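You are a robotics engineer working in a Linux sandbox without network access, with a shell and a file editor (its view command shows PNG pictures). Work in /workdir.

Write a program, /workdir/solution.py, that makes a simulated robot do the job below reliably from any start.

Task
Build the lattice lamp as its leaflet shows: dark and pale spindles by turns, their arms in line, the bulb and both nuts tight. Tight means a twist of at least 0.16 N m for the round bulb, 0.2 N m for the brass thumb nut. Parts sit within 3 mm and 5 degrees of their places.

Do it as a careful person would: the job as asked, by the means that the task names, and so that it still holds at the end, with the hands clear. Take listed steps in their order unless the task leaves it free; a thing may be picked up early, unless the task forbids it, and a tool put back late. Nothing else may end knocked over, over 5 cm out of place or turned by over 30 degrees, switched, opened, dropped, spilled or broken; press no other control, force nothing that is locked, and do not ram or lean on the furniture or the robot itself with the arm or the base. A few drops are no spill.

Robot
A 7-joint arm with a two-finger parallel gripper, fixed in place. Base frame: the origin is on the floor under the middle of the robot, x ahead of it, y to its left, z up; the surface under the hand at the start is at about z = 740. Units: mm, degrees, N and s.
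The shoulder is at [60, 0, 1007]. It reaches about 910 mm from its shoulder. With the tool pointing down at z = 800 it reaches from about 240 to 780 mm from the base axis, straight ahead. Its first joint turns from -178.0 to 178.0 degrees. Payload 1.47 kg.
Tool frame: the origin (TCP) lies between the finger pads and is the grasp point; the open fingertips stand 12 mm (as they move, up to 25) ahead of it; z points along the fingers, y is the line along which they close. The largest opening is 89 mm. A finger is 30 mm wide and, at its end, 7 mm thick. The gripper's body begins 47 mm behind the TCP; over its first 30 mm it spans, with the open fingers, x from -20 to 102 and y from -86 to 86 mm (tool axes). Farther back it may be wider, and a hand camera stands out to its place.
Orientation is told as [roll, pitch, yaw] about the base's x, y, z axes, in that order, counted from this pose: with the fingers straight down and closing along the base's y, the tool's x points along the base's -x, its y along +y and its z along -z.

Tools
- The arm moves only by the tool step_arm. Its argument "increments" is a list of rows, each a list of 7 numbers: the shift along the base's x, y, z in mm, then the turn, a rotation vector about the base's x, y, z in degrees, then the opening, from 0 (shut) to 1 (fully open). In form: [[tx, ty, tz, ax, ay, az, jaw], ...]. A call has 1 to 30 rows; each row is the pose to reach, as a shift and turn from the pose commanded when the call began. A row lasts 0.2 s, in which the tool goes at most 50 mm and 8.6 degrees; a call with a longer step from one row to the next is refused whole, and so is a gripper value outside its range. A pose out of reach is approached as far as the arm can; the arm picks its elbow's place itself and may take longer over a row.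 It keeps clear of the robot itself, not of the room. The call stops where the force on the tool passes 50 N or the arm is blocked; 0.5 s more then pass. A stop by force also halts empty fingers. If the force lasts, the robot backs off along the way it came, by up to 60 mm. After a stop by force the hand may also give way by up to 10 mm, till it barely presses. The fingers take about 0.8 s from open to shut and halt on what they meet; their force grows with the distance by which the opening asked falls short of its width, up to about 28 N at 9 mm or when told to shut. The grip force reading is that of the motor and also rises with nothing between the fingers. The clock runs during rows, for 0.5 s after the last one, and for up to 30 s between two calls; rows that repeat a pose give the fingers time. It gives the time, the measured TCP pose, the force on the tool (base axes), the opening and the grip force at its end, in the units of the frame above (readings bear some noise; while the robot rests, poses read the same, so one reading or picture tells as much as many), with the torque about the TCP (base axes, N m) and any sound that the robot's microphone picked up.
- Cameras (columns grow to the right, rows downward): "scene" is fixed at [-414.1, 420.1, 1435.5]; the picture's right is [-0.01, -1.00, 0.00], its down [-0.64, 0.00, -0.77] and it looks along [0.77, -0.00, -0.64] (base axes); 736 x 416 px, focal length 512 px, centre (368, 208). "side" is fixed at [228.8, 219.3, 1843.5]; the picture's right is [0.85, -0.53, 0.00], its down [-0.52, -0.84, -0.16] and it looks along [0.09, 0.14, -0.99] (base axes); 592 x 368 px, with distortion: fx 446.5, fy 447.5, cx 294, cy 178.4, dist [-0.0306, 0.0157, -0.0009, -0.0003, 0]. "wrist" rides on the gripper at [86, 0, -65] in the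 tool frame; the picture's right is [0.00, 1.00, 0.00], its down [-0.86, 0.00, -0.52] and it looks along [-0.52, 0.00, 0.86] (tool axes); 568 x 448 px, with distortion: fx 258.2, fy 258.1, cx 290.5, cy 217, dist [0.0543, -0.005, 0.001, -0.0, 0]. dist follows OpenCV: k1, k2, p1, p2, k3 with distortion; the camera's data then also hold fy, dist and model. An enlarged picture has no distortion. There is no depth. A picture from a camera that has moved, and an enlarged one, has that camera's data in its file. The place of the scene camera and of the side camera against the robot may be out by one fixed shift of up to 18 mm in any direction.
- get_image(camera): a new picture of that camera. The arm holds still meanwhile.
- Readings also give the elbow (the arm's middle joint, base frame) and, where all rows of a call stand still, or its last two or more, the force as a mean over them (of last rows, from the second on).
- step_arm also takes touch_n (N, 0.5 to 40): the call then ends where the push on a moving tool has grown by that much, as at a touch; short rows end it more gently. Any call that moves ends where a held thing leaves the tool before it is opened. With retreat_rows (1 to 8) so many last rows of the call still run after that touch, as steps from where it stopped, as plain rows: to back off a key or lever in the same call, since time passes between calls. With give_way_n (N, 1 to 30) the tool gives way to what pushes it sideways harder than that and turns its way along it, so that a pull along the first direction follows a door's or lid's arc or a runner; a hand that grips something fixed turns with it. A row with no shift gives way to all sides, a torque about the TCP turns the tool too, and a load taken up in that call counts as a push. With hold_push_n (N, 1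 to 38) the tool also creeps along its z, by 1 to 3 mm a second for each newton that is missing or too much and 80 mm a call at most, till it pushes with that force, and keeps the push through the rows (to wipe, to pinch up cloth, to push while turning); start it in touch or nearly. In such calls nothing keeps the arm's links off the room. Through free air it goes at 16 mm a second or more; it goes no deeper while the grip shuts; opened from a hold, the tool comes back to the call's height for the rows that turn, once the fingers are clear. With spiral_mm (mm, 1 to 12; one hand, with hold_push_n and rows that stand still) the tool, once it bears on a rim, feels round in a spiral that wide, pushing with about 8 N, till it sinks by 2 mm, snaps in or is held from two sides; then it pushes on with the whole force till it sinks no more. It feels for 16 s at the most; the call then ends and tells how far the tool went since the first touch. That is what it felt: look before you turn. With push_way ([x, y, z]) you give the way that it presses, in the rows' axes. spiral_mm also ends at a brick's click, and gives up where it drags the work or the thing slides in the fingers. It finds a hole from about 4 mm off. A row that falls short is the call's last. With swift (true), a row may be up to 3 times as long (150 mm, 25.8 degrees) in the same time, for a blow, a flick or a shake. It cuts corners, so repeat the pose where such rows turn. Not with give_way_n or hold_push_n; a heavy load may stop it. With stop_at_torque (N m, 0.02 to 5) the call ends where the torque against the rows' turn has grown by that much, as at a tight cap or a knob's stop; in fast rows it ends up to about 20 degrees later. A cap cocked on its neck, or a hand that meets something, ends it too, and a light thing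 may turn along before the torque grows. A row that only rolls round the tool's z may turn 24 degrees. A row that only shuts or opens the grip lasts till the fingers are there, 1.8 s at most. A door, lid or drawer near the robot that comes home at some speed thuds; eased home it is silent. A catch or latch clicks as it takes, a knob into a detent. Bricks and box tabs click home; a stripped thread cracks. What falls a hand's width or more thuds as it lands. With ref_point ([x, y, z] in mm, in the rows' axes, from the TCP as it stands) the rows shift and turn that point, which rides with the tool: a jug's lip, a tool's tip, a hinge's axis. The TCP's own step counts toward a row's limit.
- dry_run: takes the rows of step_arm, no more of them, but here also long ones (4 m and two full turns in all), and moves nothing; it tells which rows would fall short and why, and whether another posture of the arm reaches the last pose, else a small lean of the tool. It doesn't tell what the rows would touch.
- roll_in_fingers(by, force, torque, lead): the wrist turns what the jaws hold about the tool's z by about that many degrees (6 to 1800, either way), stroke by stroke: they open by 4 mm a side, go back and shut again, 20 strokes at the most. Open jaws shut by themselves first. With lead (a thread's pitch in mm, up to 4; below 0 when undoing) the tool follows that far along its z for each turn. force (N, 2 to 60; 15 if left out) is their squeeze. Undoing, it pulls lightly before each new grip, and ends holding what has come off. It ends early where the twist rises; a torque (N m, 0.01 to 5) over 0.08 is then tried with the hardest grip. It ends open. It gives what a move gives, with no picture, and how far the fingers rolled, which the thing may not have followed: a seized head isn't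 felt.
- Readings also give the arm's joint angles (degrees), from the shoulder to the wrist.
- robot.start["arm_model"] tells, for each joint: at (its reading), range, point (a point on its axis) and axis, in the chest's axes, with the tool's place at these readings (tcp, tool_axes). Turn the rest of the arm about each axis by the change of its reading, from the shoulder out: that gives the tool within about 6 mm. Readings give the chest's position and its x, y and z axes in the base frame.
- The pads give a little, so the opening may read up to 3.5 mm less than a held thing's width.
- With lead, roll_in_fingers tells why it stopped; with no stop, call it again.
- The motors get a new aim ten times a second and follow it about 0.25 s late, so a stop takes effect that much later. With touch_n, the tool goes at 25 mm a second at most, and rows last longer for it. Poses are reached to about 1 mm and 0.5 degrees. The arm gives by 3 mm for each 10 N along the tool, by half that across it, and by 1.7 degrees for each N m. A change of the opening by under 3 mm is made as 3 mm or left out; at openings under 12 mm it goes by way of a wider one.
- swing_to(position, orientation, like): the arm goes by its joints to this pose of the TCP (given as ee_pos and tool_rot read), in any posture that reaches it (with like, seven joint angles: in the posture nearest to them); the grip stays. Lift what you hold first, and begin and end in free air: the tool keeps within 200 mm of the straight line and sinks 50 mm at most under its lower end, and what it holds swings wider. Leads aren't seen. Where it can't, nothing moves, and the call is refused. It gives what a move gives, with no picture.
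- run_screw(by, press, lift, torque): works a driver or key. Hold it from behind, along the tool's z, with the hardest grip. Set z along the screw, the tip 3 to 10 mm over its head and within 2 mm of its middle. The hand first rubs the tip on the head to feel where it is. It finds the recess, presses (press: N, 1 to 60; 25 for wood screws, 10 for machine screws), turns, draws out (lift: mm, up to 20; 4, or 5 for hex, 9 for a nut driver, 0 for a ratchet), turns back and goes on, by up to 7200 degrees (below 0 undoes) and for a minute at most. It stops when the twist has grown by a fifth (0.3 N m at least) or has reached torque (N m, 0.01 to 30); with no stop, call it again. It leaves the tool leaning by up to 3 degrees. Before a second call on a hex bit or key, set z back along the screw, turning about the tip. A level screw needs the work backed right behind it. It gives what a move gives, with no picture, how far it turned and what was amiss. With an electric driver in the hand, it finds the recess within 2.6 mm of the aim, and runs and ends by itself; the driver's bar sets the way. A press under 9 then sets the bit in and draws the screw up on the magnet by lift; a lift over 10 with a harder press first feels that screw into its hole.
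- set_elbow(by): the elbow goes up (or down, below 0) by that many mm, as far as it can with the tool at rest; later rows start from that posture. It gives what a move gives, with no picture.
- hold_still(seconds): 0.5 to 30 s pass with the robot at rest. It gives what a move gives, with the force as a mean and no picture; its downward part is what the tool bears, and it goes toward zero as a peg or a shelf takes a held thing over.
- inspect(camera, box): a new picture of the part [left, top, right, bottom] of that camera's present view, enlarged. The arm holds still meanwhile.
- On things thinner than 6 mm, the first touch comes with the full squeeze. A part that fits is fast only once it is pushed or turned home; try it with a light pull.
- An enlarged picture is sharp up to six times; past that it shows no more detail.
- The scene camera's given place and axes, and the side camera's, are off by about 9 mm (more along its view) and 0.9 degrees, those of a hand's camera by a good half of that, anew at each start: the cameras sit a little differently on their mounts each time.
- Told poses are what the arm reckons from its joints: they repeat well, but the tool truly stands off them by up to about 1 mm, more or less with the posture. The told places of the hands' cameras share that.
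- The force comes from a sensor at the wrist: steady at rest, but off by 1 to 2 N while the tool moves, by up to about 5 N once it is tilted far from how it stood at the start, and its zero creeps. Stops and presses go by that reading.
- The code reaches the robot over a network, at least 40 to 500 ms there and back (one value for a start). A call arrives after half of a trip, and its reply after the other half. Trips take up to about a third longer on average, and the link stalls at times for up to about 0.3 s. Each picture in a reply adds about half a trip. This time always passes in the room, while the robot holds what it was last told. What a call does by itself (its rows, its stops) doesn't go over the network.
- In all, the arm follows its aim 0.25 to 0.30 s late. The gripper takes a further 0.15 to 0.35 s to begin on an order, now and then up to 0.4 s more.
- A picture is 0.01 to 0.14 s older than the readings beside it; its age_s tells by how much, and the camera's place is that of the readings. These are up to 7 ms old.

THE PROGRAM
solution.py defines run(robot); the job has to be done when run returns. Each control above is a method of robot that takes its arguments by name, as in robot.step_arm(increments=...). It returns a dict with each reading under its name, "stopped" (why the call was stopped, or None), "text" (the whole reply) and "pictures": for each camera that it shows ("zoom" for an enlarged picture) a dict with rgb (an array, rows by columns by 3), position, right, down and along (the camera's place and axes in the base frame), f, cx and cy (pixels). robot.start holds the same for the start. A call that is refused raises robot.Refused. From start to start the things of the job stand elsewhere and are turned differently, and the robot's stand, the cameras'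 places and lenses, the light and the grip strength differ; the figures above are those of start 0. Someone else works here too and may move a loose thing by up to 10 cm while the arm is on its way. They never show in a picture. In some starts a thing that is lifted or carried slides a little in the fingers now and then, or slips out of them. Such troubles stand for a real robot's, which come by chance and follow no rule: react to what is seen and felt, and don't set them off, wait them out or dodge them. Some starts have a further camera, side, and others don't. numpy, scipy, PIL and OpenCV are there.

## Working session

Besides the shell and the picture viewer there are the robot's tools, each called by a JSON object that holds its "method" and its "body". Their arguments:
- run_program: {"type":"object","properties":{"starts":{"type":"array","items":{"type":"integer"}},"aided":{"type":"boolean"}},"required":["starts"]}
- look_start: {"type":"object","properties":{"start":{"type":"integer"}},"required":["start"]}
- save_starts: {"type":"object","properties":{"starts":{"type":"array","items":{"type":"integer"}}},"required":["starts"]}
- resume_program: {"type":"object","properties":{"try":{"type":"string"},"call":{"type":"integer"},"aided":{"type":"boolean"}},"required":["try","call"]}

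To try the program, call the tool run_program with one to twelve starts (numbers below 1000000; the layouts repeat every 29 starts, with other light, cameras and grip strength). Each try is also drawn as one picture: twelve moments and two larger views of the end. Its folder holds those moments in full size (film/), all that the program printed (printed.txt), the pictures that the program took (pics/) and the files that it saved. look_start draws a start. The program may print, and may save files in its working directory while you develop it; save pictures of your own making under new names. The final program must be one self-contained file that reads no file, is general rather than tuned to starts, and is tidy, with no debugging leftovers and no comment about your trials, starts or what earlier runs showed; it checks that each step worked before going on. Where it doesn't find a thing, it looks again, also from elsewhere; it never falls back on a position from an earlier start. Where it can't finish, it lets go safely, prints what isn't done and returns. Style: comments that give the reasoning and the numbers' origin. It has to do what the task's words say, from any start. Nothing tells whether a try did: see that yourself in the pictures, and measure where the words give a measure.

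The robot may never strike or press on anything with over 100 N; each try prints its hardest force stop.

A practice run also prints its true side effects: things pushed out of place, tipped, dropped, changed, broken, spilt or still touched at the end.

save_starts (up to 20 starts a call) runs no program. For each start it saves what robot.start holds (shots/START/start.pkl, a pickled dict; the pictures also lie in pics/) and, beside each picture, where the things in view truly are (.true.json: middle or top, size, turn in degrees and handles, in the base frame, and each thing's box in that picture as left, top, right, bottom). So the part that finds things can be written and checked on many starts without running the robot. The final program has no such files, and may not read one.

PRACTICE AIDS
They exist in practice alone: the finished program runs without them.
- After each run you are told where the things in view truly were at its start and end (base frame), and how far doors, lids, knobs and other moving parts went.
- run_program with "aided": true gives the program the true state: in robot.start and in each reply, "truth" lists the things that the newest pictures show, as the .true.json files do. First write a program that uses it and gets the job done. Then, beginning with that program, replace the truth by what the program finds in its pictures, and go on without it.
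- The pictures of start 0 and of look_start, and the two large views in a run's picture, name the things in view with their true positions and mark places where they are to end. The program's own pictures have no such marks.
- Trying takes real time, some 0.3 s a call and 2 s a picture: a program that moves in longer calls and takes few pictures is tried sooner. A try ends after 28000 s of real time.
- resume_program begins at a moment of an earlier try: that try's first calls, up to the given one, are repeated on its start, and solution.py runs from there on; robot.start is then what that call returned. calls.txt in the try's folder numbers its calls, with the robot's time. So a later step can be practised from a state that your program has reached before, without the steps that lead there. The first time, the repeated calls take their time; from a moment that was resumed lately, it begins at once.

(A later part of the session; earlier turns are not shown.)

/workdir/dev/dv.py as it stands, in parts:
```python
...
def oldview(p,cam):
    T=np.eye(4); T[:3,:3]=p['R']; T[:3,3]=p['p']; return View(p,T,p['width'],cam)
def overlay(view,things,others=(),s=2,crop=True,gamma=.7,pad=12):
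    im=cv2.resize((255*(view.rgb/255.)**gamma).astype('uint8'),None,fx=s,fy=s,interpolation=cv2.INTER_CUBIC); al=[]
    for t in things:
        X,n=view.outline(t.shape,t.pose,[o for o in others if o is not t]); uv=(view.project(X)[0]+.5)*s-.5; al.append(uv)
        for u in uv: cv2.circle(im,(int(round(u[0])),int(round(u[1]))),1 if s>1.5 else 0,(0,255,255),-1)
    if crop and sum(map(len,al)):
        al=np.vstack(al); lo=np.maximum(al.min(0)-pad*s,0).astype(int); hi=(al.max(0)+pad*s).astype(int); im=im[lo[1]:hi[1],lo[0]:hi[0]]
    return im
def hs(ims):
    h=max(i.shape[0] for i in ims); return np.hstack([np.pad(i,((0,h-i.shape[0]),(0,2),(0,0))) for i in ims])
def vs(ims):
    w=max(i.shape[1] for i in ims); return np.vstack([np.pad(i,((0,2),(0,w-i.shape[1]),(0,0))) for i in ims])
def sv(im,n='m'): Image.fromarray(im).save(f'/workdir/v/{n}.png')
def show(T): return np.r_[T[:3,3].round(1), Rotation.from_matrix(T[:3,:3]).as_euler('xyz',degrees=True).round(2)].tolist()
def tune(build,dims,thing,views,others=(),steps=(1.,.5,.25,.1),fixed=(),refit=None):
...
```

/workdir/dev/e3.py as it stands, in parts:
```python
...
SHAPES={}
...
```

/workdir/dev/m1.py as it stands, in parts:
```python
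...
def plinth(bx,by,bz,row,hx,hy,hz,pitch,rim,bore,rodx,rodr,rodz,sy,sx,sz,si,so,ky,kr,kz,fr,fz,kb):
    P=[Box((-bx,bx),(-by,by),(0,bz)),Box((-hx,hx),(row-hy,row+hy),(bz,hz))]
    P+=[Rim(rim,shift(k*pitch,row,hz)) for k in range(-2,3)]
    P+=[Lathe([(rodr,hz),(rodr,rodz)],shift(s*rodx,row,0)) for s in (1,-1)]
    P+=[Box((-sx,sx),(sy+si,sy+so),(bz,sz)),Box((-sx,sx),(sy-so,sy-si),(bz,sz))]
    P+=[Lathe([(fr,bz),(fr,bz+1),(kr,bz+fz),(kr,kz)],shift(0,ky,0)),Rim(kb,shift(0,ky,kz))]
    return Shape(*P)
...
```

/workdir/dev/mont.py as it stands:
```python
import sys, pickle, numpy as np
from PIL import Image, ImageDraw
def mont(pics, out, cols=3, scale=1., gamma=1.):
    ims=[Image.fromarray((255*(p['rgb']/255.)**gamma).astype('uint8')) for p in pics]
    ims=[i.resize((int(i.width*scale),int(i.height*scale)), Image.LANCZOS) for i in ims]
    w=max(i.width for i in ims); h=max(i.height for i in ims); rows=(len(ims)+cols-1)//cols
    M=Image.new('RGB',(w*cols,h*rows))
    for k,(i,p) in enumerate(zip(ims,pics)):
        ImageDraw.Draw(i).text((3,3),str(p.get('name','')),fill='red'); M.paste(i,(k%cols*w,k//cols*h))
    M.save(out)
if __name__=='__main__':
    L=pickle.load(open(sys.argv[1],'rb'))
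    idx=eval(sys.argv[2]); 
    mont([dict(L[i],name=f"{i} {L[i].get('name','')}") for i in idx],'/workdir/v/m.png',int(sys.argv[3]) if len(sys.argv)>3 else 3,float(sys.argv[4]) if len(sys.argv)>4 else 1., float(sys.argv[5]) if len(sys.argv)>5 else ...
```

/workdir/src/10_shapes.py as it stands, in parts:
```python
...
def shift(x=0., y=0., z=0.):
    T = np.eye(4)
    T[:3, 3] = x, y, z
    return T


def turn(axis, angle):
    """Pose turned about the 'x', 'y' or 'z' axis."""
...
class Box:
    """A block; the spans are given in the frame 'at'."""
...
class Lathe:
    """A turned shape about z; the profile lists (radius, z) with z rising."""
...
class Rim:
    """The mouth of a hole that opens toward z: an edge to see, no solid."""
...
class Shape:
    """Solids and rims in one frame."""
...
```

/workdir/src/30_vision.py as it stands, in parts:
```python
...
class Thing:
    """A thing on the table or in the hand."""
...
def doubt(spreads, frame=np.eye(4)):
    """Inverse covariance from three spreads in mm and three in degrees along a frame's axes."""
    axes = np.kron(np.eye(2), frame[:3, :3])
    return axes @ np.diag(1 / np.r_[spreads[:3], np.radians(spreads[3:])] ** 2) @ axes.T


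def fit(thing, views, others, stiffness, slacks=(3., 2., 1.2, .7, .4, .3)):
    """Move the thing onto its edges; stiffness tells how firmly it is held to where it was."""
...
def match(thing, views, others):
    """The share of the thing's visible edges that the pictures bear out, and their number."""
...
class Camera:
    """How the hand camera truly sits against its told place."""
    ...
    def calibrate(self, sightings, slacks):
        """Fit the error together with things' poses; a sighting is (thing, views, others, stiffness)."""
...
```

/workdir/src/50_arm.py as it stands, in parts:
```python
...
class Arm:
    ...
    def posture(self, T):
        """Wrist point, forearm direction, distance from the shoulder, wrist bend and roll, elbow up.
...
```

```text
None [ 227.  363. 1080.] [ 0.1  0.5 -0.5] [ 0.01 -0.1  -0.03] [ -17.2  -31.4   55.6  111.6   38.1   95.7 -122. ] [ 455.8   82.8 -100.9] 14
None [ 141.  392. 1080.] [-0.6 -0.1  0.7] [-0.19 -0.1   0.35] [  -1.9  -30.3   54.5  111.9   37.    94.7 -120.6] [ 455.8   82.8 -100.9] 16
None [  46.  590. 1080.] [ 0.9  0.2 -0.3] [-0.04  0.1  -0.23] [ 77.1  28.3  31.5  64.6 -29.   94.2 103.1] [605.1  90.7  96.2] 21
None [ 149.  583. 1080.] [-1.  -0.5  0. ] [-0.07 -0.2  -0.13] [ 69.6  27.6  27.5  64.8 -26.8  93.6 102.3] [605.1  90.7  96.2] 22
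None [ 249.  559. 1080.] [ 0.1 -0.1 -0.1] [ 0.16 -0.1  -0.23] [ 62.   26.9  23.4  65.2 -24.9  92.7 101.3] [605.1  90.7  96.2] 23
None [ 343.  518. 1080.] [-0.1  0.4  0.4] [0.08 0.   0.06] [ 55.   26.7  19.1  64.7 -23.2  92.6 100.6] [605.1  90.7  96.2] 25
None [ 428.  461. 1080.] [ 0.4  0.3 -0.8] [ 0.01  0.1  -0.03] [ 47.6  26.3  15.   65.1 -21.5  92.   99.7] [605.1  90.7  96.2] 26
None [ 503.  390. 1080.] [-0.5  0.3  0.1] [-0.07  0.   -0.13] [ 40.4  26.   10.9  64.9 -19.6  91.9  98.6] [605.1  90.7  96.2] 28
None [ 564.  307. 1080.] [-0.2 -0.1  0.4] [-0.02 -0.    0.06] [ 33.1  25.6   6.6  65.3 -17.7  91.2  97.7] [605.1  90.7  96.2] 29
None [ 609.  215. 1080.] [ 0.8 -0.5  0.2] [-0.02  0.1   0.06] [ 26.   25.7   2.3  65.1 -16.   91.   96.8] [605.1  90.7  96.2] 31
None [ 638.  116. 1080.] [-0.4  0.2  0.3] [-0.09  0.1  -0.03] [ 18.9  25.5  -1.9  65.5 -14.2  90.6  95.8] [605.1  90.7  96.2] 32
None [ 650.   14. 1080.] [-0.3  0.4 -0.7] [ 0.01 -0.1  -0.03] [  9.3  25.5  -2.6  65.7 -13.7  90.3  95.6] [605.1  90.7  96.2] 34
None [ 643.  -89. 1080.] [ 0.4 -0.2 -0.1] [-0.02 -0.    0.06] [  2.2  25.7  -7.   65.4 -11.9  90.2  94.7] [605.1  90.7  96.2] 36
None [ 201.  542. 1080.] [ 0.2  0.4 -0.1] [0.28 0.   0.06] [38.4  4.8 38.6 98.5 -3.4 62.7  2.3] [513.6  62.7   0. ] 40
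50.0
20.0
0.0
(1, 0, 0) [1.1 0.  0. ] [-0.2, 15.0, -104.7]
(1, 0, 0) [-0.1  0.   0. ] [-0.2, 15.0, -104.7]
(1, 0, 0) [ 1.  -0.1  0. ] [-0.2, 15.0, -104.7]
(-0.5, 0, 0) [0. 0. 0.] [-0.2, 15.0, -104.7]
(-0.5, 0, 0) [0. 0. 0.] [-0.2, 15.0, -104.7]
(0, 0.3, 0) [0. 0. 0.] [-0.2, 15.0, -104.7]
(0, 0.3, 0) [0. 0. 0.] [-0.2, 15.0, -104.7]
(0, 0.3, 0) [0. 0. 0.] [-0.2, 15.0, -104.7]
(0, 0, 0) [0. 0. 0.] [-0.2, 15.0, -104.7]
(0, 0, 0) [0. 0. 0.] [-0.2, 15.0, -104.7]
(0, 0, -5) [ 0.   0.  -3.9] [-0.2, 15.0, -104.7]
(0, 0, -5) [ 0.   0.1 -5.3] [-0.3, 15.0, -104.7]
(3, 3, 0) [ 2.4  3.4 -0.3] [-0.2, 15.0, -104.7]
(0, 0, 0) [ 0.  -0.1 -0.1] [-0.2, 15.0, -104.7]

start 18: the program ran to its end; ended at 70 s after 68 calls; force stops 0; side effects: none; picture: runs/007_start18/film.png
truly, at the start (base frame, mm): weighted lamp plinth middle [477.0, -94.0, 845.0], turned 78.0 degrees; dark spindle middle [544.0, 323.0, 791.0], turned -90.0 degrees; dark spindle middle [661.0, 269.0, 780.0], turned 48.0 degrees; dark spindle middle [545.0, 227.0, 791.0], turned -90.0 degrees; dark spindle middle [545.0, 179.0, 791.0], turned -90.0 degrees; dark spindle middle [545.0, 131.0, 791.0], turned -90.0 degrees; pale spindle middle [488.0, -308.0, 791.0], turned -99.0 degrees; pale spindle middle [481.0, -356.0, 791.0], turned -99.0 degrees; pale spindle middle [474.0, -403.0, 791.0], turned -99.0 degrees; pale spindle middle [467.0, -451.0, 791.0], turned -99.0 degrees; pale spindle middle [481.0, -575.0, 780.0], turned -131.0 degrees; bored post middle [612.0, 20.0, 771.0], turned -155.0 degrees; bored post middle [665.0, 155.0, 771.0], turned 54.0 degrees; bored post middle [437.0, 309.0, 783.0], turned -80.0 degrees; bored post middle [380.0, 104.0, 771.0], turned 3.0 degrees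; middle rail middle [312.0, 278.0, 750.0], turned 110.0 degrees
truly, at the end (base frame, mm): weighted lamp plinth middle [477.0, -94.0, 845.0], turned 78.0 degrees; dark spindle middle [544.0, 323.0, 791.0], turned -90.0 degrees; dark spindle middle [661.0, 269.0, 780.0], turned 48.0 degrees; dark spindle middle [545.0, 227.0, 791.0], turned -90.0 degrees; dark spindle middle [545.0, 179.0, 791.0], turned -90.0 degrees; dark spindle middle [545.0, 131.0, 791.0], turned -90.0 degrees; pale spindle middle [488.0, -308.0, 791.0], turned -99.0 degrees; pale spindle middle [481.0, -356.0, 791.0], turned -99.0 degrees; pale spindle middle [474.0, -403.0, 791.0], turned -99.0 degrees; pale spindle middle [467.0, -451.0, 791.0], turned -99.0 degrees; pale spindle middle [481.0, -575.0, 780.0], turned -131.0 degrees; bored post middle [612.0, 20.0, 771.0], turned -155.0 degrees; bored post middle [665.0, 155.0, 771.0], turned 54.0 degrees; bored post middle [437.0, 309.0, 783.0], turned -80.0 degrees; bored post middle [380.0, 104.0, 771.0], turned 3.0 degrees; middle rail middle [312.0, 278.0, 750.0], turned 110.0 degrees
 455.8   82.8 -100.9] 12
None [ 442.  119. 1080.] [-0.1  0.4 -0.2] [-0.    0.1   0.01] [ 30.2 -15.3 -18.6 114.4  10.3  81.6 -96.7] [ 455.8   82.8 -100.9] 14
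None [ 405.  202. 1080.] [ 0.8 -0.3  0.4] [-0.05  0.   -0.19] [ 35.8 -14.6 -12.4 114.1  11.9  82.1 -98.5] [ 455.8   82.8 -100.9] 15
None [ 489.  405. 1080.] [0.1 0.  0.4] [ 0.12 -0.   -0.09] [ 54.   25.5  -6.7  65.7 -12.1  90.1  94.7] [605.2  90.7  96.2] 19
None [ 553.  324. 1080.] [ 0.2 -0.1  0.3] [ 0.02 -0.   -0.09] [ 46.5  25.8 -10.4  65.6 -10.5  90.   93.8] [605.2  90.7  96.2] 20
None [ 602.  233. 1080.] [-0.9  0.6 -0.9] [-0.05 -0.1   0.2 ] [ 39.1  25.9 -14.2  65.9  -8.7  89.7  93.2] [605.2  90.7  96.2] 22
None [ 634.  136. 1080.] [ 0.5 -0.6  0.2] [-0.05  0.   -0.19] [ 31.3  26.4 -17.8  65.5  -7.2  89.7  91.8] [605.2  90.7  96.2] 23
None [ 649.   34. 1080.] [ 0.5 -0.4  0.4] [-0.15  0.2   0.2 ] [ 23.8  27.  -21.6  65.2  -5.6  89.8  91.3] [605.2  90.7  96.2] 24
None [ 646.  -69. 1080.] [-0.5  2.5 -0.1] [ 0.25 -0.   -0.19] [ 16.5  26.7 -25.   66.5  -4.1  88.9  90.4] [605.2  90.7  96.2] 26
None [ 625. -170. 1080.] [ 0.2 -1.2 -0.3] [-0.   -0.1   0.01] [  8.2  27.7 -28.6  65.7  -2.   89.3  89.2] [605.2  90.7  96.2] 27
None [ 587. -265. 1080.] [ 0.2 -0.6  0.4] [-0.   -0.1   0.01] [  0.4  28.3 -32.   65.6  -0.3  89.4  88.3] [605.2  90.7  96.2] 29
None [ 533. -353. 1080.] [0.3 1.2 0. ] [-0.1   0.1   0.01] [ -7.3  28.9 -35.4  65.7   1.2  89.5  87.6] [605.2  90.7  96.2] 30
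None [ 465. -429. 1080.] [-0.7 -0.1  0.1] [ 0.05 -0.   -0.19] [-15.5  29.5 -38.6  65.9   3.   89.3  86.3] [605.2  90.7  96.2] 32
None [ 384. -493. 1080.] [-0.2 -0.4 -0.4] [-0.05  0.1   0.2 ] [-23.8  30.5 -41.7  65.5   4.7  89.6  85.7] [605.2  90.7  96.2] 33
None [ 558.  257. 1080.] [ 0.   0.2 -0.1] [-0.    0.1   0.01] [22.3  3.8  5.2 98.6 -0.4 62.6  0.4] [513.7  62.7   0. ] 37
49.9
20.1
0.0
(1, 0, 0) [ 1.5 -0.4  0. ] [-0.1, 15.1, -152.8]
(1, 0, 0) [0.8 0.4 0.4] [-0.1, 15.1, -152.8]
(1, 0, 0) [ 1.4 -0.5 -0.1] [-0.1, 15.1, -152.8]
(-0.5, 0, 0) [-1.2  0.7 -0.3] [-0.1, 15.1, -152.8]
(-0.5, 0, 0) [ 0.2 -0.1  0.1] [-0.1, 15.1, -152.8]
(0, 0.3, 0) [0. 0. 0.] [-0.1, 15.1, -152.8]
(0, 0.3, 0) [0. 0. 0.] [-0.1, 15.1, -152.8]
(0, 0.3, 0) [-0.9  0.9  0. ] [-0.1, 15.1, -152.8]
(0, 0, 0) [ 0.1 -0.1  0. ] [-0.1, 15.1, -152.8]
(0, 0, 0) [0. 0. 0.] [-0.1, 15.1, -152.8]
(0, 0, -5) [ 0.1 -0.1 -5.2] [-0.1, 15.1, -152.8]
(0, 0, -5) [ 0.1  0.2 -4.8] [-0.1, 15.1, -152.8]
(3, 3, 0) [3.  2.8 0.2] [-0.1, 15.1, -152.8]
(0, 0, 0) [ 0.  -0.1  0.1] [-0.1, 15.1, -152.8]

start 19: the program ran to its end; ended at 74 s after 67 calls; force stops 0; side effects: none; picture: runs/007_start19/film.png
truly, at the start (base frame, mm): weighted lamp plinth middle [520.0, 300.0, 845.0], turned -32.0 degrees; dark spindle middle [279.0, 630.0, 791.0], turned -42.0 degrees; dark spindle middle [359.0, 666.0, 780.0], turned 67.0 degrees; dark spindle middle [396.0, 646.0, 780.0], turned 32.0 degrees; dark spindle middle [386.0, 533.0, 791.0], turned -42.0 degrees; dark spindle middle [506.0, 520.0, 780.0], turned -43.0 degrees; pale spindle middle [644.0, 148.0, 791.0], turned -51.0 degrees; pale spindle middle [674.0, 110.0, 791.0], turned -51.0 degrees; pale spindle middle [704.0, 73.0, 791.0],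 turned -51.0 degrees; pale spindle middle [734.0, 36.0, 791.0], turned -51.0 degrees; pale spindle middle [764.0, -2.0, 791.0], turned -51.0 degrees; bored post middle [204.0, 687.0, 771.0], turned 44.0 degrees; bored post middle [327.0, 444.0, 783.0], turned -31.0 degrees; bored post middle [292.0, 302.0, 771.0], turned -144.0 degrees; bored post middle [210.0, 602.0, 771.0], turned 29.0 degrees; middle rail middle [209.0, 456.0, 750.0], turned 137.0 degrees
truly, at the end (base frame, mm): weighted lamp plinth middle [520.0, 300.0, 845.0], turned -32.0 degrees; dark spindle middle [279.0, 630.0, 791.0], turned -42.0 degrees; dark spindle middle [359.0, 666.0, 780.0], turned 67.0 degrees; dark spindle middle [396.0, 646.0, 780.0], turned 32.0 degrees; dark spindle middle [386.0, 533.0, 791.0], turned -42.0 degrees; dark spindle middle [506.0, 520.0, 780.0], turned -43.0 degrees; pale spindle middle [644.0, 148.0, 791.0], turned -51.0 degrees; pale spindle middle [674.0, 110.0, 791.0], turned -51.0 degrees; pale spindle middle [704.0, 73.0, 791.0], turned -51.0 degrees; pale spindle middle [734.0, 36.0, 791.0], turned -51.0 degrees; pale spindle middle [764.0, -2.0, 791.0], turned -51.0 degrees; bored post middle [204.0, 687.0, 771.0], turned 44.0 degrees; bored post middle [327.0, 444.0, 783.0], turned -31.0 degrees; bored post middle [292.0, 302.0, 771.0], turned -144.0 degrees; bored post middle [210.0, 602.0, 771.0], turned 29.0 degrees; middle rail middle [209.0, 456.0, 750.0], turned 137.0 degrees
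 80.8 -89.1] [ 455.8   82.8 -100.9] 11
None [ 241.  357. 1080.] [-0.1  0.4 -0.1] [-0.23 -0.3   0.11] [ 98.2 -18.9 -36.7 114.7   3.6  80.5 -90.6] [ 455.8   82.8 -100.9] 12
None [ 156.  388. 1080.] [0.3 0.1 0. ] [0.14 0.2  0.2 ] [102.9 -16.9 -30.4 114.3   6.8  81.2 -93.3] [ 455.8   82.8 -100.9] 14
None [  69.  590. 1080.] [ 0.8 -0.4 -0.3] [0.14 0.2  0.2 ] [112.3  26.8 -25.4  66.4  -4.1  89.   90.5] [605.2  90.7  96.2] 17
None [ 171.  579. 1080.] [-0.1 -0.3  0.1] [-0.1  -0.2   0.01] [105.5  28.  -30.8  65.7  -0.9  89.5  88.7] [605.2  90.7  96.2] 19
None [ 270.  551. 1080.] [-0.6  1.2 -0.6] [-0.13  0.   -0.28] [ 96.8  28.8 -33.   65.2   0.3  89.6  87.8] [605.2  90.7  96.2] 21
None [ 363.  506. 1080.] [ 0.  -0.9  0.5] [0.05 0.   0.2 ] [ 88.6  28.6 -35.6  66.2   1.2  89.2  87.6] [605.2  90.7  96.2] 22
None [ 446.  446. 1080.] [-0.   1.1 -0.8] [ 0.07  0.1  -0.28] [ 81.5  30.1 -40.6  65.8   4.   89.3  85.8] [605.2  90.7  96.2] 24
None [ 518.  372. 1080.] [ 0.4 -0.6  0.4] [-0.03 -0.1   0.11] [ 72.6  30.6 -42.9  65.7   5.5  89.5  85.2] [605.2  90.7  96.2] 25
None [ 575.  287. 1080.] [ 0.1 -0.3  1.1] [0.1  0.   0.01] [ 64.   31.2 -45.1  65.7   6.6  89.6  84.6] [605.2  90.7  96.2] 27
None [ 617.  193. 1080.] [-0.1  0.  -0.9] [-0.18  0.1   0.3 ] [ 56.3  32.8 -49.6  65.6   9.3  90.   83.4] [605.2  90.7  96.2] 28
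None [ 643.   93. 1080.] [ 0.5 -0.1  0.4] [ 0.17 -0.1  -0.28] [ 47.1  33.1 -51.2  65.6  10.5  89.9  82.2] [605.2  90.7  96.2] 30
None [ 650.   -9. 1080.] [-0.7 -0.4  0. ] [ 0.02 -0.   -0.09] [ 39.   34.4 -54.9  65.7  12.7  90.3  81.2] [605.2  90.7  96.2] 31
None [ 639. -111. 1080.] [0.4 0.6 0.1] [-0.15 -0.    0.2 ] [ 29.2  35.2 -56.1  65.   13.9  90.8  80.9] [605.2  90.7  96.2] 33
None [ 223.  536. 1080.] [ 0.7 -0.1  0.1] [-0.03  0.1  -0.28] [80.2  3.7 -7.4 98.7  0.6 62.6 -0.8] [513.7  62.7   0. ] 37
49.9
19.9
0.0
(1, 0, 0) [ 0.8  0.5 -0.1] [0.0, 15.0, -106.7]
(1, 0, 0) [ 1.6 -0.1  0.1] [0.0, 15.0, -106.7]
(1, 0, 0) [ 1.2  0.  -0.2] [0.0, 15.0, -106.7]
(-0.5, 0, 0) [-1.5  0.2  0.1] [0.0, 15.0, -106.7]
(-0.5, 0, 0) [ 0.2 -0.1  0. ] [0.0, 15.0, -106.7]
(0, 0.3, 0) [0.  0.1 0. ] [0.0, 15.0, -106.7]
(0, 0.3, 0) [ 0.  -0.1  0. ] [0.0, 15.0, -106.7]
(0, 0.3, 0) [-0.3  0.7 -0.2] [0.0, 15.0, -106.7]
(0, 0, 0) [ 0.  -0.1  0. ] [0.0, 15.0, -106.7]
(0, 0, 0) [0. 0. 0.] [0.0, 15.0, -106.7]
(0, 0, -5) [-0.5  0.2 -4.4] [0.0, 15.0, -106.7]
(0, 0, -5) [ 0.5  0.2 -5.5] [0.0, 15.0, -106.7]
(3, 3, 0) [2.9 2.6 0.2] [0.0, 15.0, -106.7]
(0, 0, 0) [ 0.   0.  -0.2] [0.0, 15.0, -106.7]
```

```bash
cd /workdir
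python3 dev/mont.py runs/007_start17/log.pkl "[1,4,7,11,14,17,20,21,23]" 3 0.8
```

```text
(no output)
```

View /workdir/v/m.png

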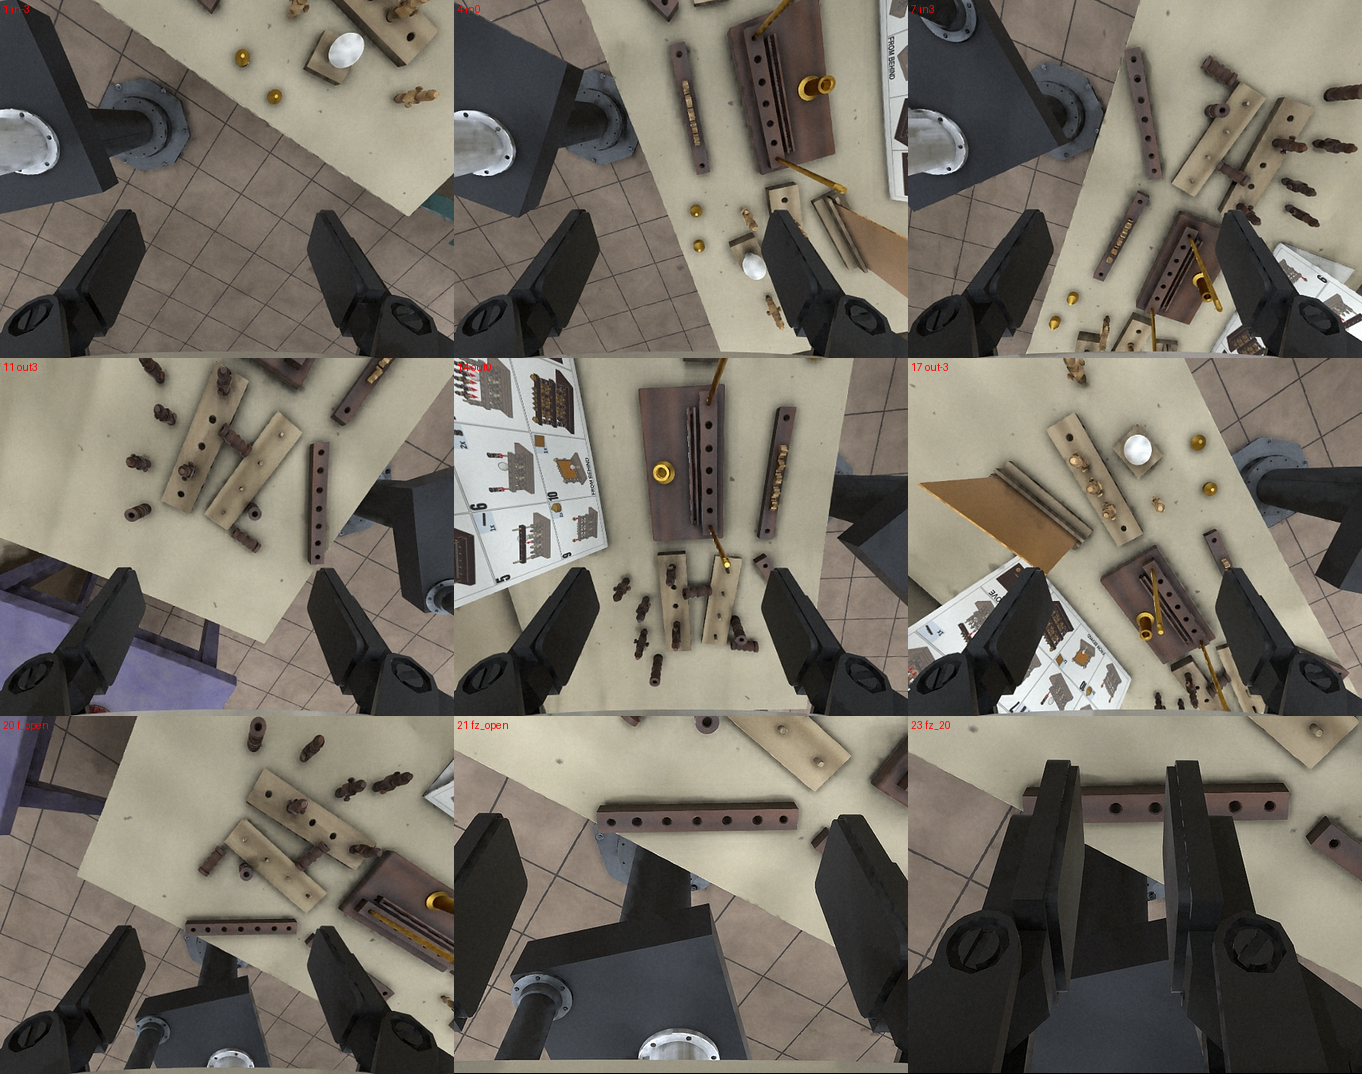

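```bash
cd /workdir; cat > dev/m2.py <<'EOF'
exec(open('/workdir/dev/dv.py').read())
A=pickle.load(open('runs/005_start0/log.pkl','rb')); B=pickle.load(open('runs/006_start0/log.pkl','rb'))
cam=Camera(); cam.error=pickle.load(open('dev/cam0.pkl','rb'))
exec(open('dev/m1.py').read().split('cam=Camera()')[1].split("d=dict")[0])
d=dict(bx=134.3,by=72,bz=22,row=-42.5,hx=120,hy=14,hz=42,pitch=36,rim=5.3,bore=5,rodx=103,rodr=3.7,rodz=210,sy=-14.5,sx=99,sz=40.5,si=3.1,so=7,ky=39.7,kr=13,kz=72.5,fr=20,fz=8,kb=8.6)
SHAPES['plinth']=plinth(**d)
t=Thing('plinth',shift(443.2,389.3,740)@turn('z',-49.5))
V=[oldview(A[i],cam) for i in (0,1,3,5,7,9,11,13,14)]+[oldview(B[22],cam)]
st=doubt([20,20,1,.05,.05,5])
def refit(s): cam.calibrate([(t,V,[],st)],(s,s))
refit(2);refit(1)
print(tune(plinth,d,t,V[1:8]+V[9:],steps=(1,.4,.2),refit=refit,fixed=('bore','pitch','rodz','hx')))
print(show(t.pose),show(cam.error),match(t,V,[]))
pickle.dump(cam.error,open('dev/cam0.pkl','wb'))
ims=[]
def do(kind,build,d,pose,idx,st,fixed=(),steps=(1.5,.8,.4,.2),s=1.3):
    SHAPES[kind]=build(**d); t=Thing(kind,pose); V=[oldview(B[i],cam) for i in idx]
    fit(t,V,[],st,(6,5,4,3,2,1,1))
    tune(build,d,t,V,steps=steps,fixed=fixed,refit=lambda s: fit(t,V,[],st,(s,s)))
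    print(kind,d,show(t.pose),match(t,V,[])); ims.extend(overlay(v,[t],s=s) for v in V[:3]); return t
def spindle(tr,tc,cr,cz,n1,br,bz,n2,kb,kh,ar,ax,an,at):
    h=[(n2,kh),(4.5,kh+3.),(br-1.2,bz-3.8),(br,bz),(br-1.2,bz+3.8),(n1,cz),(cr,cz),(cr,31),(tr,31),(tr,40-tc),(tr-tc,40)]
    arm=[(an,9),(an,11),(ar,ax),(at,17.5)]
    return Shape(Lathe([(r,-z) for r,z in h[::-1]]+h,shift(z=40)),Box((-kb,kb),(-kb,kb),(40-kh,40+kh)),*[Lathe(arm,shift(z=40)@turn('y',s*90)) for s in (1,-1)])
flat=doubt([9,9,2,.3,.3,9])
do('spindle',spindle,dict(tr=5,tc=1.2,cr=8.5,cz=27,n1=4.5,br=8,bz=20,n2=7,kb=9,kh=10,ar=5,ax=14.3,an=2.5,at=2.5),shift(260,681,751)@turn('z',-45),(18,19,17),flat)
def post(R,c,n1,b1,z1,n2,z2,b2,bore):
    h=[(b2,0),(b2-1,4.),(n2,z2),(b1-1,z1-4.),(b1,z1),(b1-1,z1+4.),(n1,31-c),(R,31-c),(R,31)]
    return Shape(Lathe([(r,-z) for r,z in h[:0:-1]]+h,shift(z=31)),Rim(bore,shift(z=62)))
do('post',post,dict(R=11.7,c=6,n1=8,b1=11.3,z1=16.5,n2=8,z2=8.5,b2=11.5,bore=4.5),shift(144,359,740),(12,13,14),doubt([9,9,2,.3,.3,.01]))
def nut(R,h,r,H): return Shape(Lathe([(R,0),(R,h),(r,H)]))
do('nut',nut,dict(R=13,h=15,r=3,H=28),shift(495,113,740),(25,26,24),doubt([9,9,.5,.3,.3,.01]),steps=(3,1.5,.8,.4,.2))
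def mid(L,W,H,r,rodx,r2): return Shape(Box((-L,L),(-W,W),(0,H)),*[Rim(r,shift(k*36,0,H)) for k in range(-2,3)],*[Rim(r2,shift(k*rodx,0,H)) for k in (-1,1)])
do('mid',mid,dict(L=120,W=14,H=20,r=5.5,rodx=103,r2=5),shift(102,536,740)@turn('z',136),(15,16),doubt([9,9,.5,.3,.3,9]),s=.8)
def top(L,W,H,rodx,r2,cx,cy,cz): return Shape(Box((-L,L),(-W,W),(0,H)),Box((-cx,cx),(-cy,cy),(H,H+cz)),*[Rim(r2,shift(k*rodx,0,H)) for k in (-1,1)])
do('top',top,dict(L=120,W=14,H=16,rodx=103,r2=5,cx=58,cy=6,cz=10),shift(335,276,740)@turn('z',-56.5),(22,21,23),doubt([9,9,.5,.3,.3,9]),s=.8,steps=(3,1.5,.8,.4,.2))
sv(vs([hs(ims[:9]),hs(ims[9:11]+ims[11:13])]))
EOF
time python3 dev/m2.py
```

```text
{'bx': 134.3, 'by': 72.0, 'bz': 21.9, 'row': -42.4, 'hx': 120, 'hy': 14.0, 'hz': 42.1, 'pitch': 36, 'rim': 5.3, 'bore': 5, 'rodx': 102.7, 'rodr': 3.6, 'rodz': 210, 'sy': -14.6, 'sx': 98.7, 'sz': 40.6, 'si': 3.1, 'so': 7.0, 'ky': 39.5, 'kr': 12.9, 'kz': 72.7, 'fr': 19.9, 'fz': 8.3, 'kb': 8.6}
[443.3, 389.3, 739.9, 0.01, -0.02, -49.44] [0.7, 1.0, -3.5, -0.14, -0.27, -0.06] (np.float64(0.795336072721002), 9499)
spindle {'tr': 4.9, 'tc': 1.15, 'cr': 8.45, 'cz': 28.15, 'n1': 2.6, 'br': 8.1, 'bz': 18.8, 'n2': 9.0, 'kb': 8.55, 'kh': 10.35, 'ar': 5.55, 'ax': 14.2, 'an': 2.6, 'at': 2.5} [259.4, 679.7, 751.0, 0.44, -0.19, -45.14] (np.float64(0.7804119383312865), 1861)
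post {'R': 11.9, 'c': 6.9, 'n1': 8.0, 'b1': 12.7, 'z1': 20.2, 'n2': 6.4, 'z2': 8.5, 'b2': 11.5, 'bore': 5.6} [143.6, 358.0, 741.0, -0.03, 0.34, -0.0] (np.float64(0.7909161643616568), 1633)
nut {'R': 12.8, 'h': 13.75, 'r': 3.0, 'H': 24.8} [501.3, 108.0, 741.0, -0.43, -0.57, 0.0] (np.float64(0.8893353551692013), 460)
mid {'L': 119.55, 'W': 13.8, 'H': 19.8, 'r': 6.25, 'rodx': 103.1, 'r2': 5.45} [101.9, 534.2, 740.8, 0.19, -0.07, 135.61] (np.float64(0.8210613939271467), 914)
top {'L': 112.8, 'W': 13.9, 'H': 15.4, 'rodx': 103.1, 'r2': 4.45, 'cx': 66.25, 'cy': 5.15, 'cz': 9.65} [341.3, 276.9, 740.9, -0.4, 0.11, -56.43] (np.float64(0.5900178508836784), 1445)/workdir/src/10_shapes.py:74: RuntimeWarning: divide by zero encountered in scalar divide
  a = spaced(0., 2 * np.pi, min(step / radius, .6))
/workdir/src/10_shapes.py:133: RuntimeWarning: invalid value encountered in divide
  outward = (P[:, :2] * (eye[:2] - P[:, :2])).sum(axis=1) / self.r[i]

real	0m51.250s
user	0m51.036s
sys	0m0.170s
```

View /workdir/v/m.png

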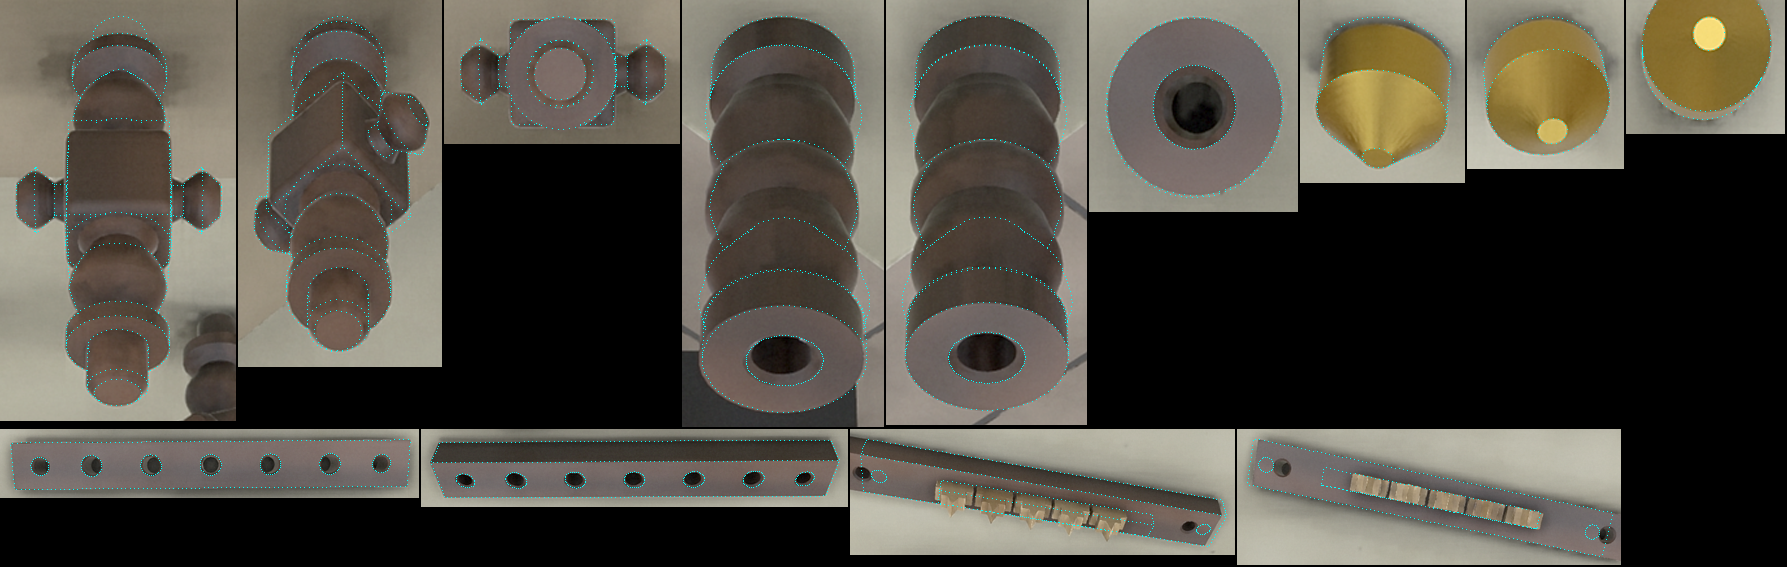

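```bash
cd /workdir && ls -la . src dev runs && wc -l src/*.py dev/*.py
```

```text
.:
total 68
drwxr-xr-x  9 agent agent  4096 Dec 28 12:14 .
drwxr-xr-x 22 root  root   4096 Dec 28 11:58 ..
drwxr-xr-x  2 agent agent  4096 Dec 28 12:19 dev
drwxr-xr-x  2 agent agent  4096 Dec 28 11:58 pics
drwxr-xr-x 16 agent agent  4096 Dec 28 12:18 runs
drwxr-xr-x 42 agent agent  4096 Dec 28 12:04 shots
-rw-r--r--  1 agent agent 25683 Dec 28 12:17 solution.py
drwxr-xr-x  2 agent agent  4096 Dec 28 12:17 src
drwxr-xr-x  3 agent agent  4096 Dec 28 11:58 start0
drwxr-xr-x  2 agent agent  4096 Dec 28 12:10 v

dev:
total 48
drwxr-xr-x 2 agent agent 4096 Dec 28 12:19 .
drwxr-xr-x 9 agent agent 4096 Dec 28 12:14 ..
-rw-r--r-- 1 agent agent 3680 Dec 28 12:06 base.py
-rw-r--r-- 1 agent agent  278 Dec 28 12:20 cam0.pkl
-rw-r--r-- 1 agent agent 2456 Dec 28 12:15 dv.py
-rw-r--r-- 1 agent agent  803 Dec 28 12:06 e1.py
-rw-r--r-- 1 agent agent 1744 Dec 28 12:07 e2.py
-rw-r--r-- 1 agent agent 1611 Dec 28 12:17 e3.py
-rw-r--r-- 1 agent agent 1438 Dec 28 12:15 m1.py
-rw-r--r-- 1 agent agent 3058 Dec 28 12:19 m2.py
-rw-r--r-- 1 agent agent  905 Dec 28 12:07 mont.py
-rw-r--r-- 1 agent agent 1739 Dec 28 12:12 rect.py

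runs:
total 64
drwxr-xr-x 16 agent agent 4096 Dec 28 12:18 .
drwxr-xr-x  9 agent agent 4096 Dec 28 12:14 ..
drwxr-xr-x  3 agent agent 4096 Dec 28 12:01 002_start1
drwxr-xr-x  4 agent agent 4096 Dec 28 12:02 003_start0
drwxr-xr-x  4 agent agent 4096 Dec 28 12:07 005_start0
drwxr-xr-x  4 agent agent 4096 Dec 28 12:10 006_start0
drwxr-xr-x  4 agent agent 4096 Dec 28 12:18 007_start1
drwxr-xr-x  4 agent agent 4096 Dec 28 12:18 007_start10
drwxr-xr-x  4 agent agent 4096 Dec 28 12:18 007_start13
drwxr-xr-x  4 agent agent 4096 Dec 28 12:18 007_start14
drwxr-xr-x  4 agent agent 4096 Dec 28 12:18 007_start17
drwxr-xr-x  4 agent agent 4096 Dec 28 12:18 007_start18
drwxr-xr-x  4 agent agent 4096 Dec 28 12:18 007_start19
drwxr-xr-x  4 agent agent 4096 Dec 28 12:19 007_start2
drwxr-xr-x  4 agent agent 4096 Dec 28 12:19 007_start4
drwxr-xr-x  4 agent agent 4096 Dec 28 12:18 007_start8

src:
total 36
drwxr-xr-x 2 agent agent  4096 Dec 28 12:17 .
drwxr-xr-x 9 agent agent  4096 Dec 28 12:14 ..
-rw-r--r-- 1 agent agent  7999 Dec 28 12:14 10_shapes.py
-rw-r--r-- 1 agent agent 10419 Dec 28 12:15 30_vision.py
-rw-r--r-- 1 agent agent  5654 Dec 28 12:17 50_arm.py
  206 src/10_shapes.py
  218 src/30_vision.py
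  120 src/50_arm.py
   52 dev/base.py
   47 dev/dv.py
   16 dev/e1.py
   32 dev/e2.py
   24 dev/e3.py
   21 dev/m1.py
   37 dev/m2.py
   14 dev/mont.py
   31 dev/rect.py
  818 total
```

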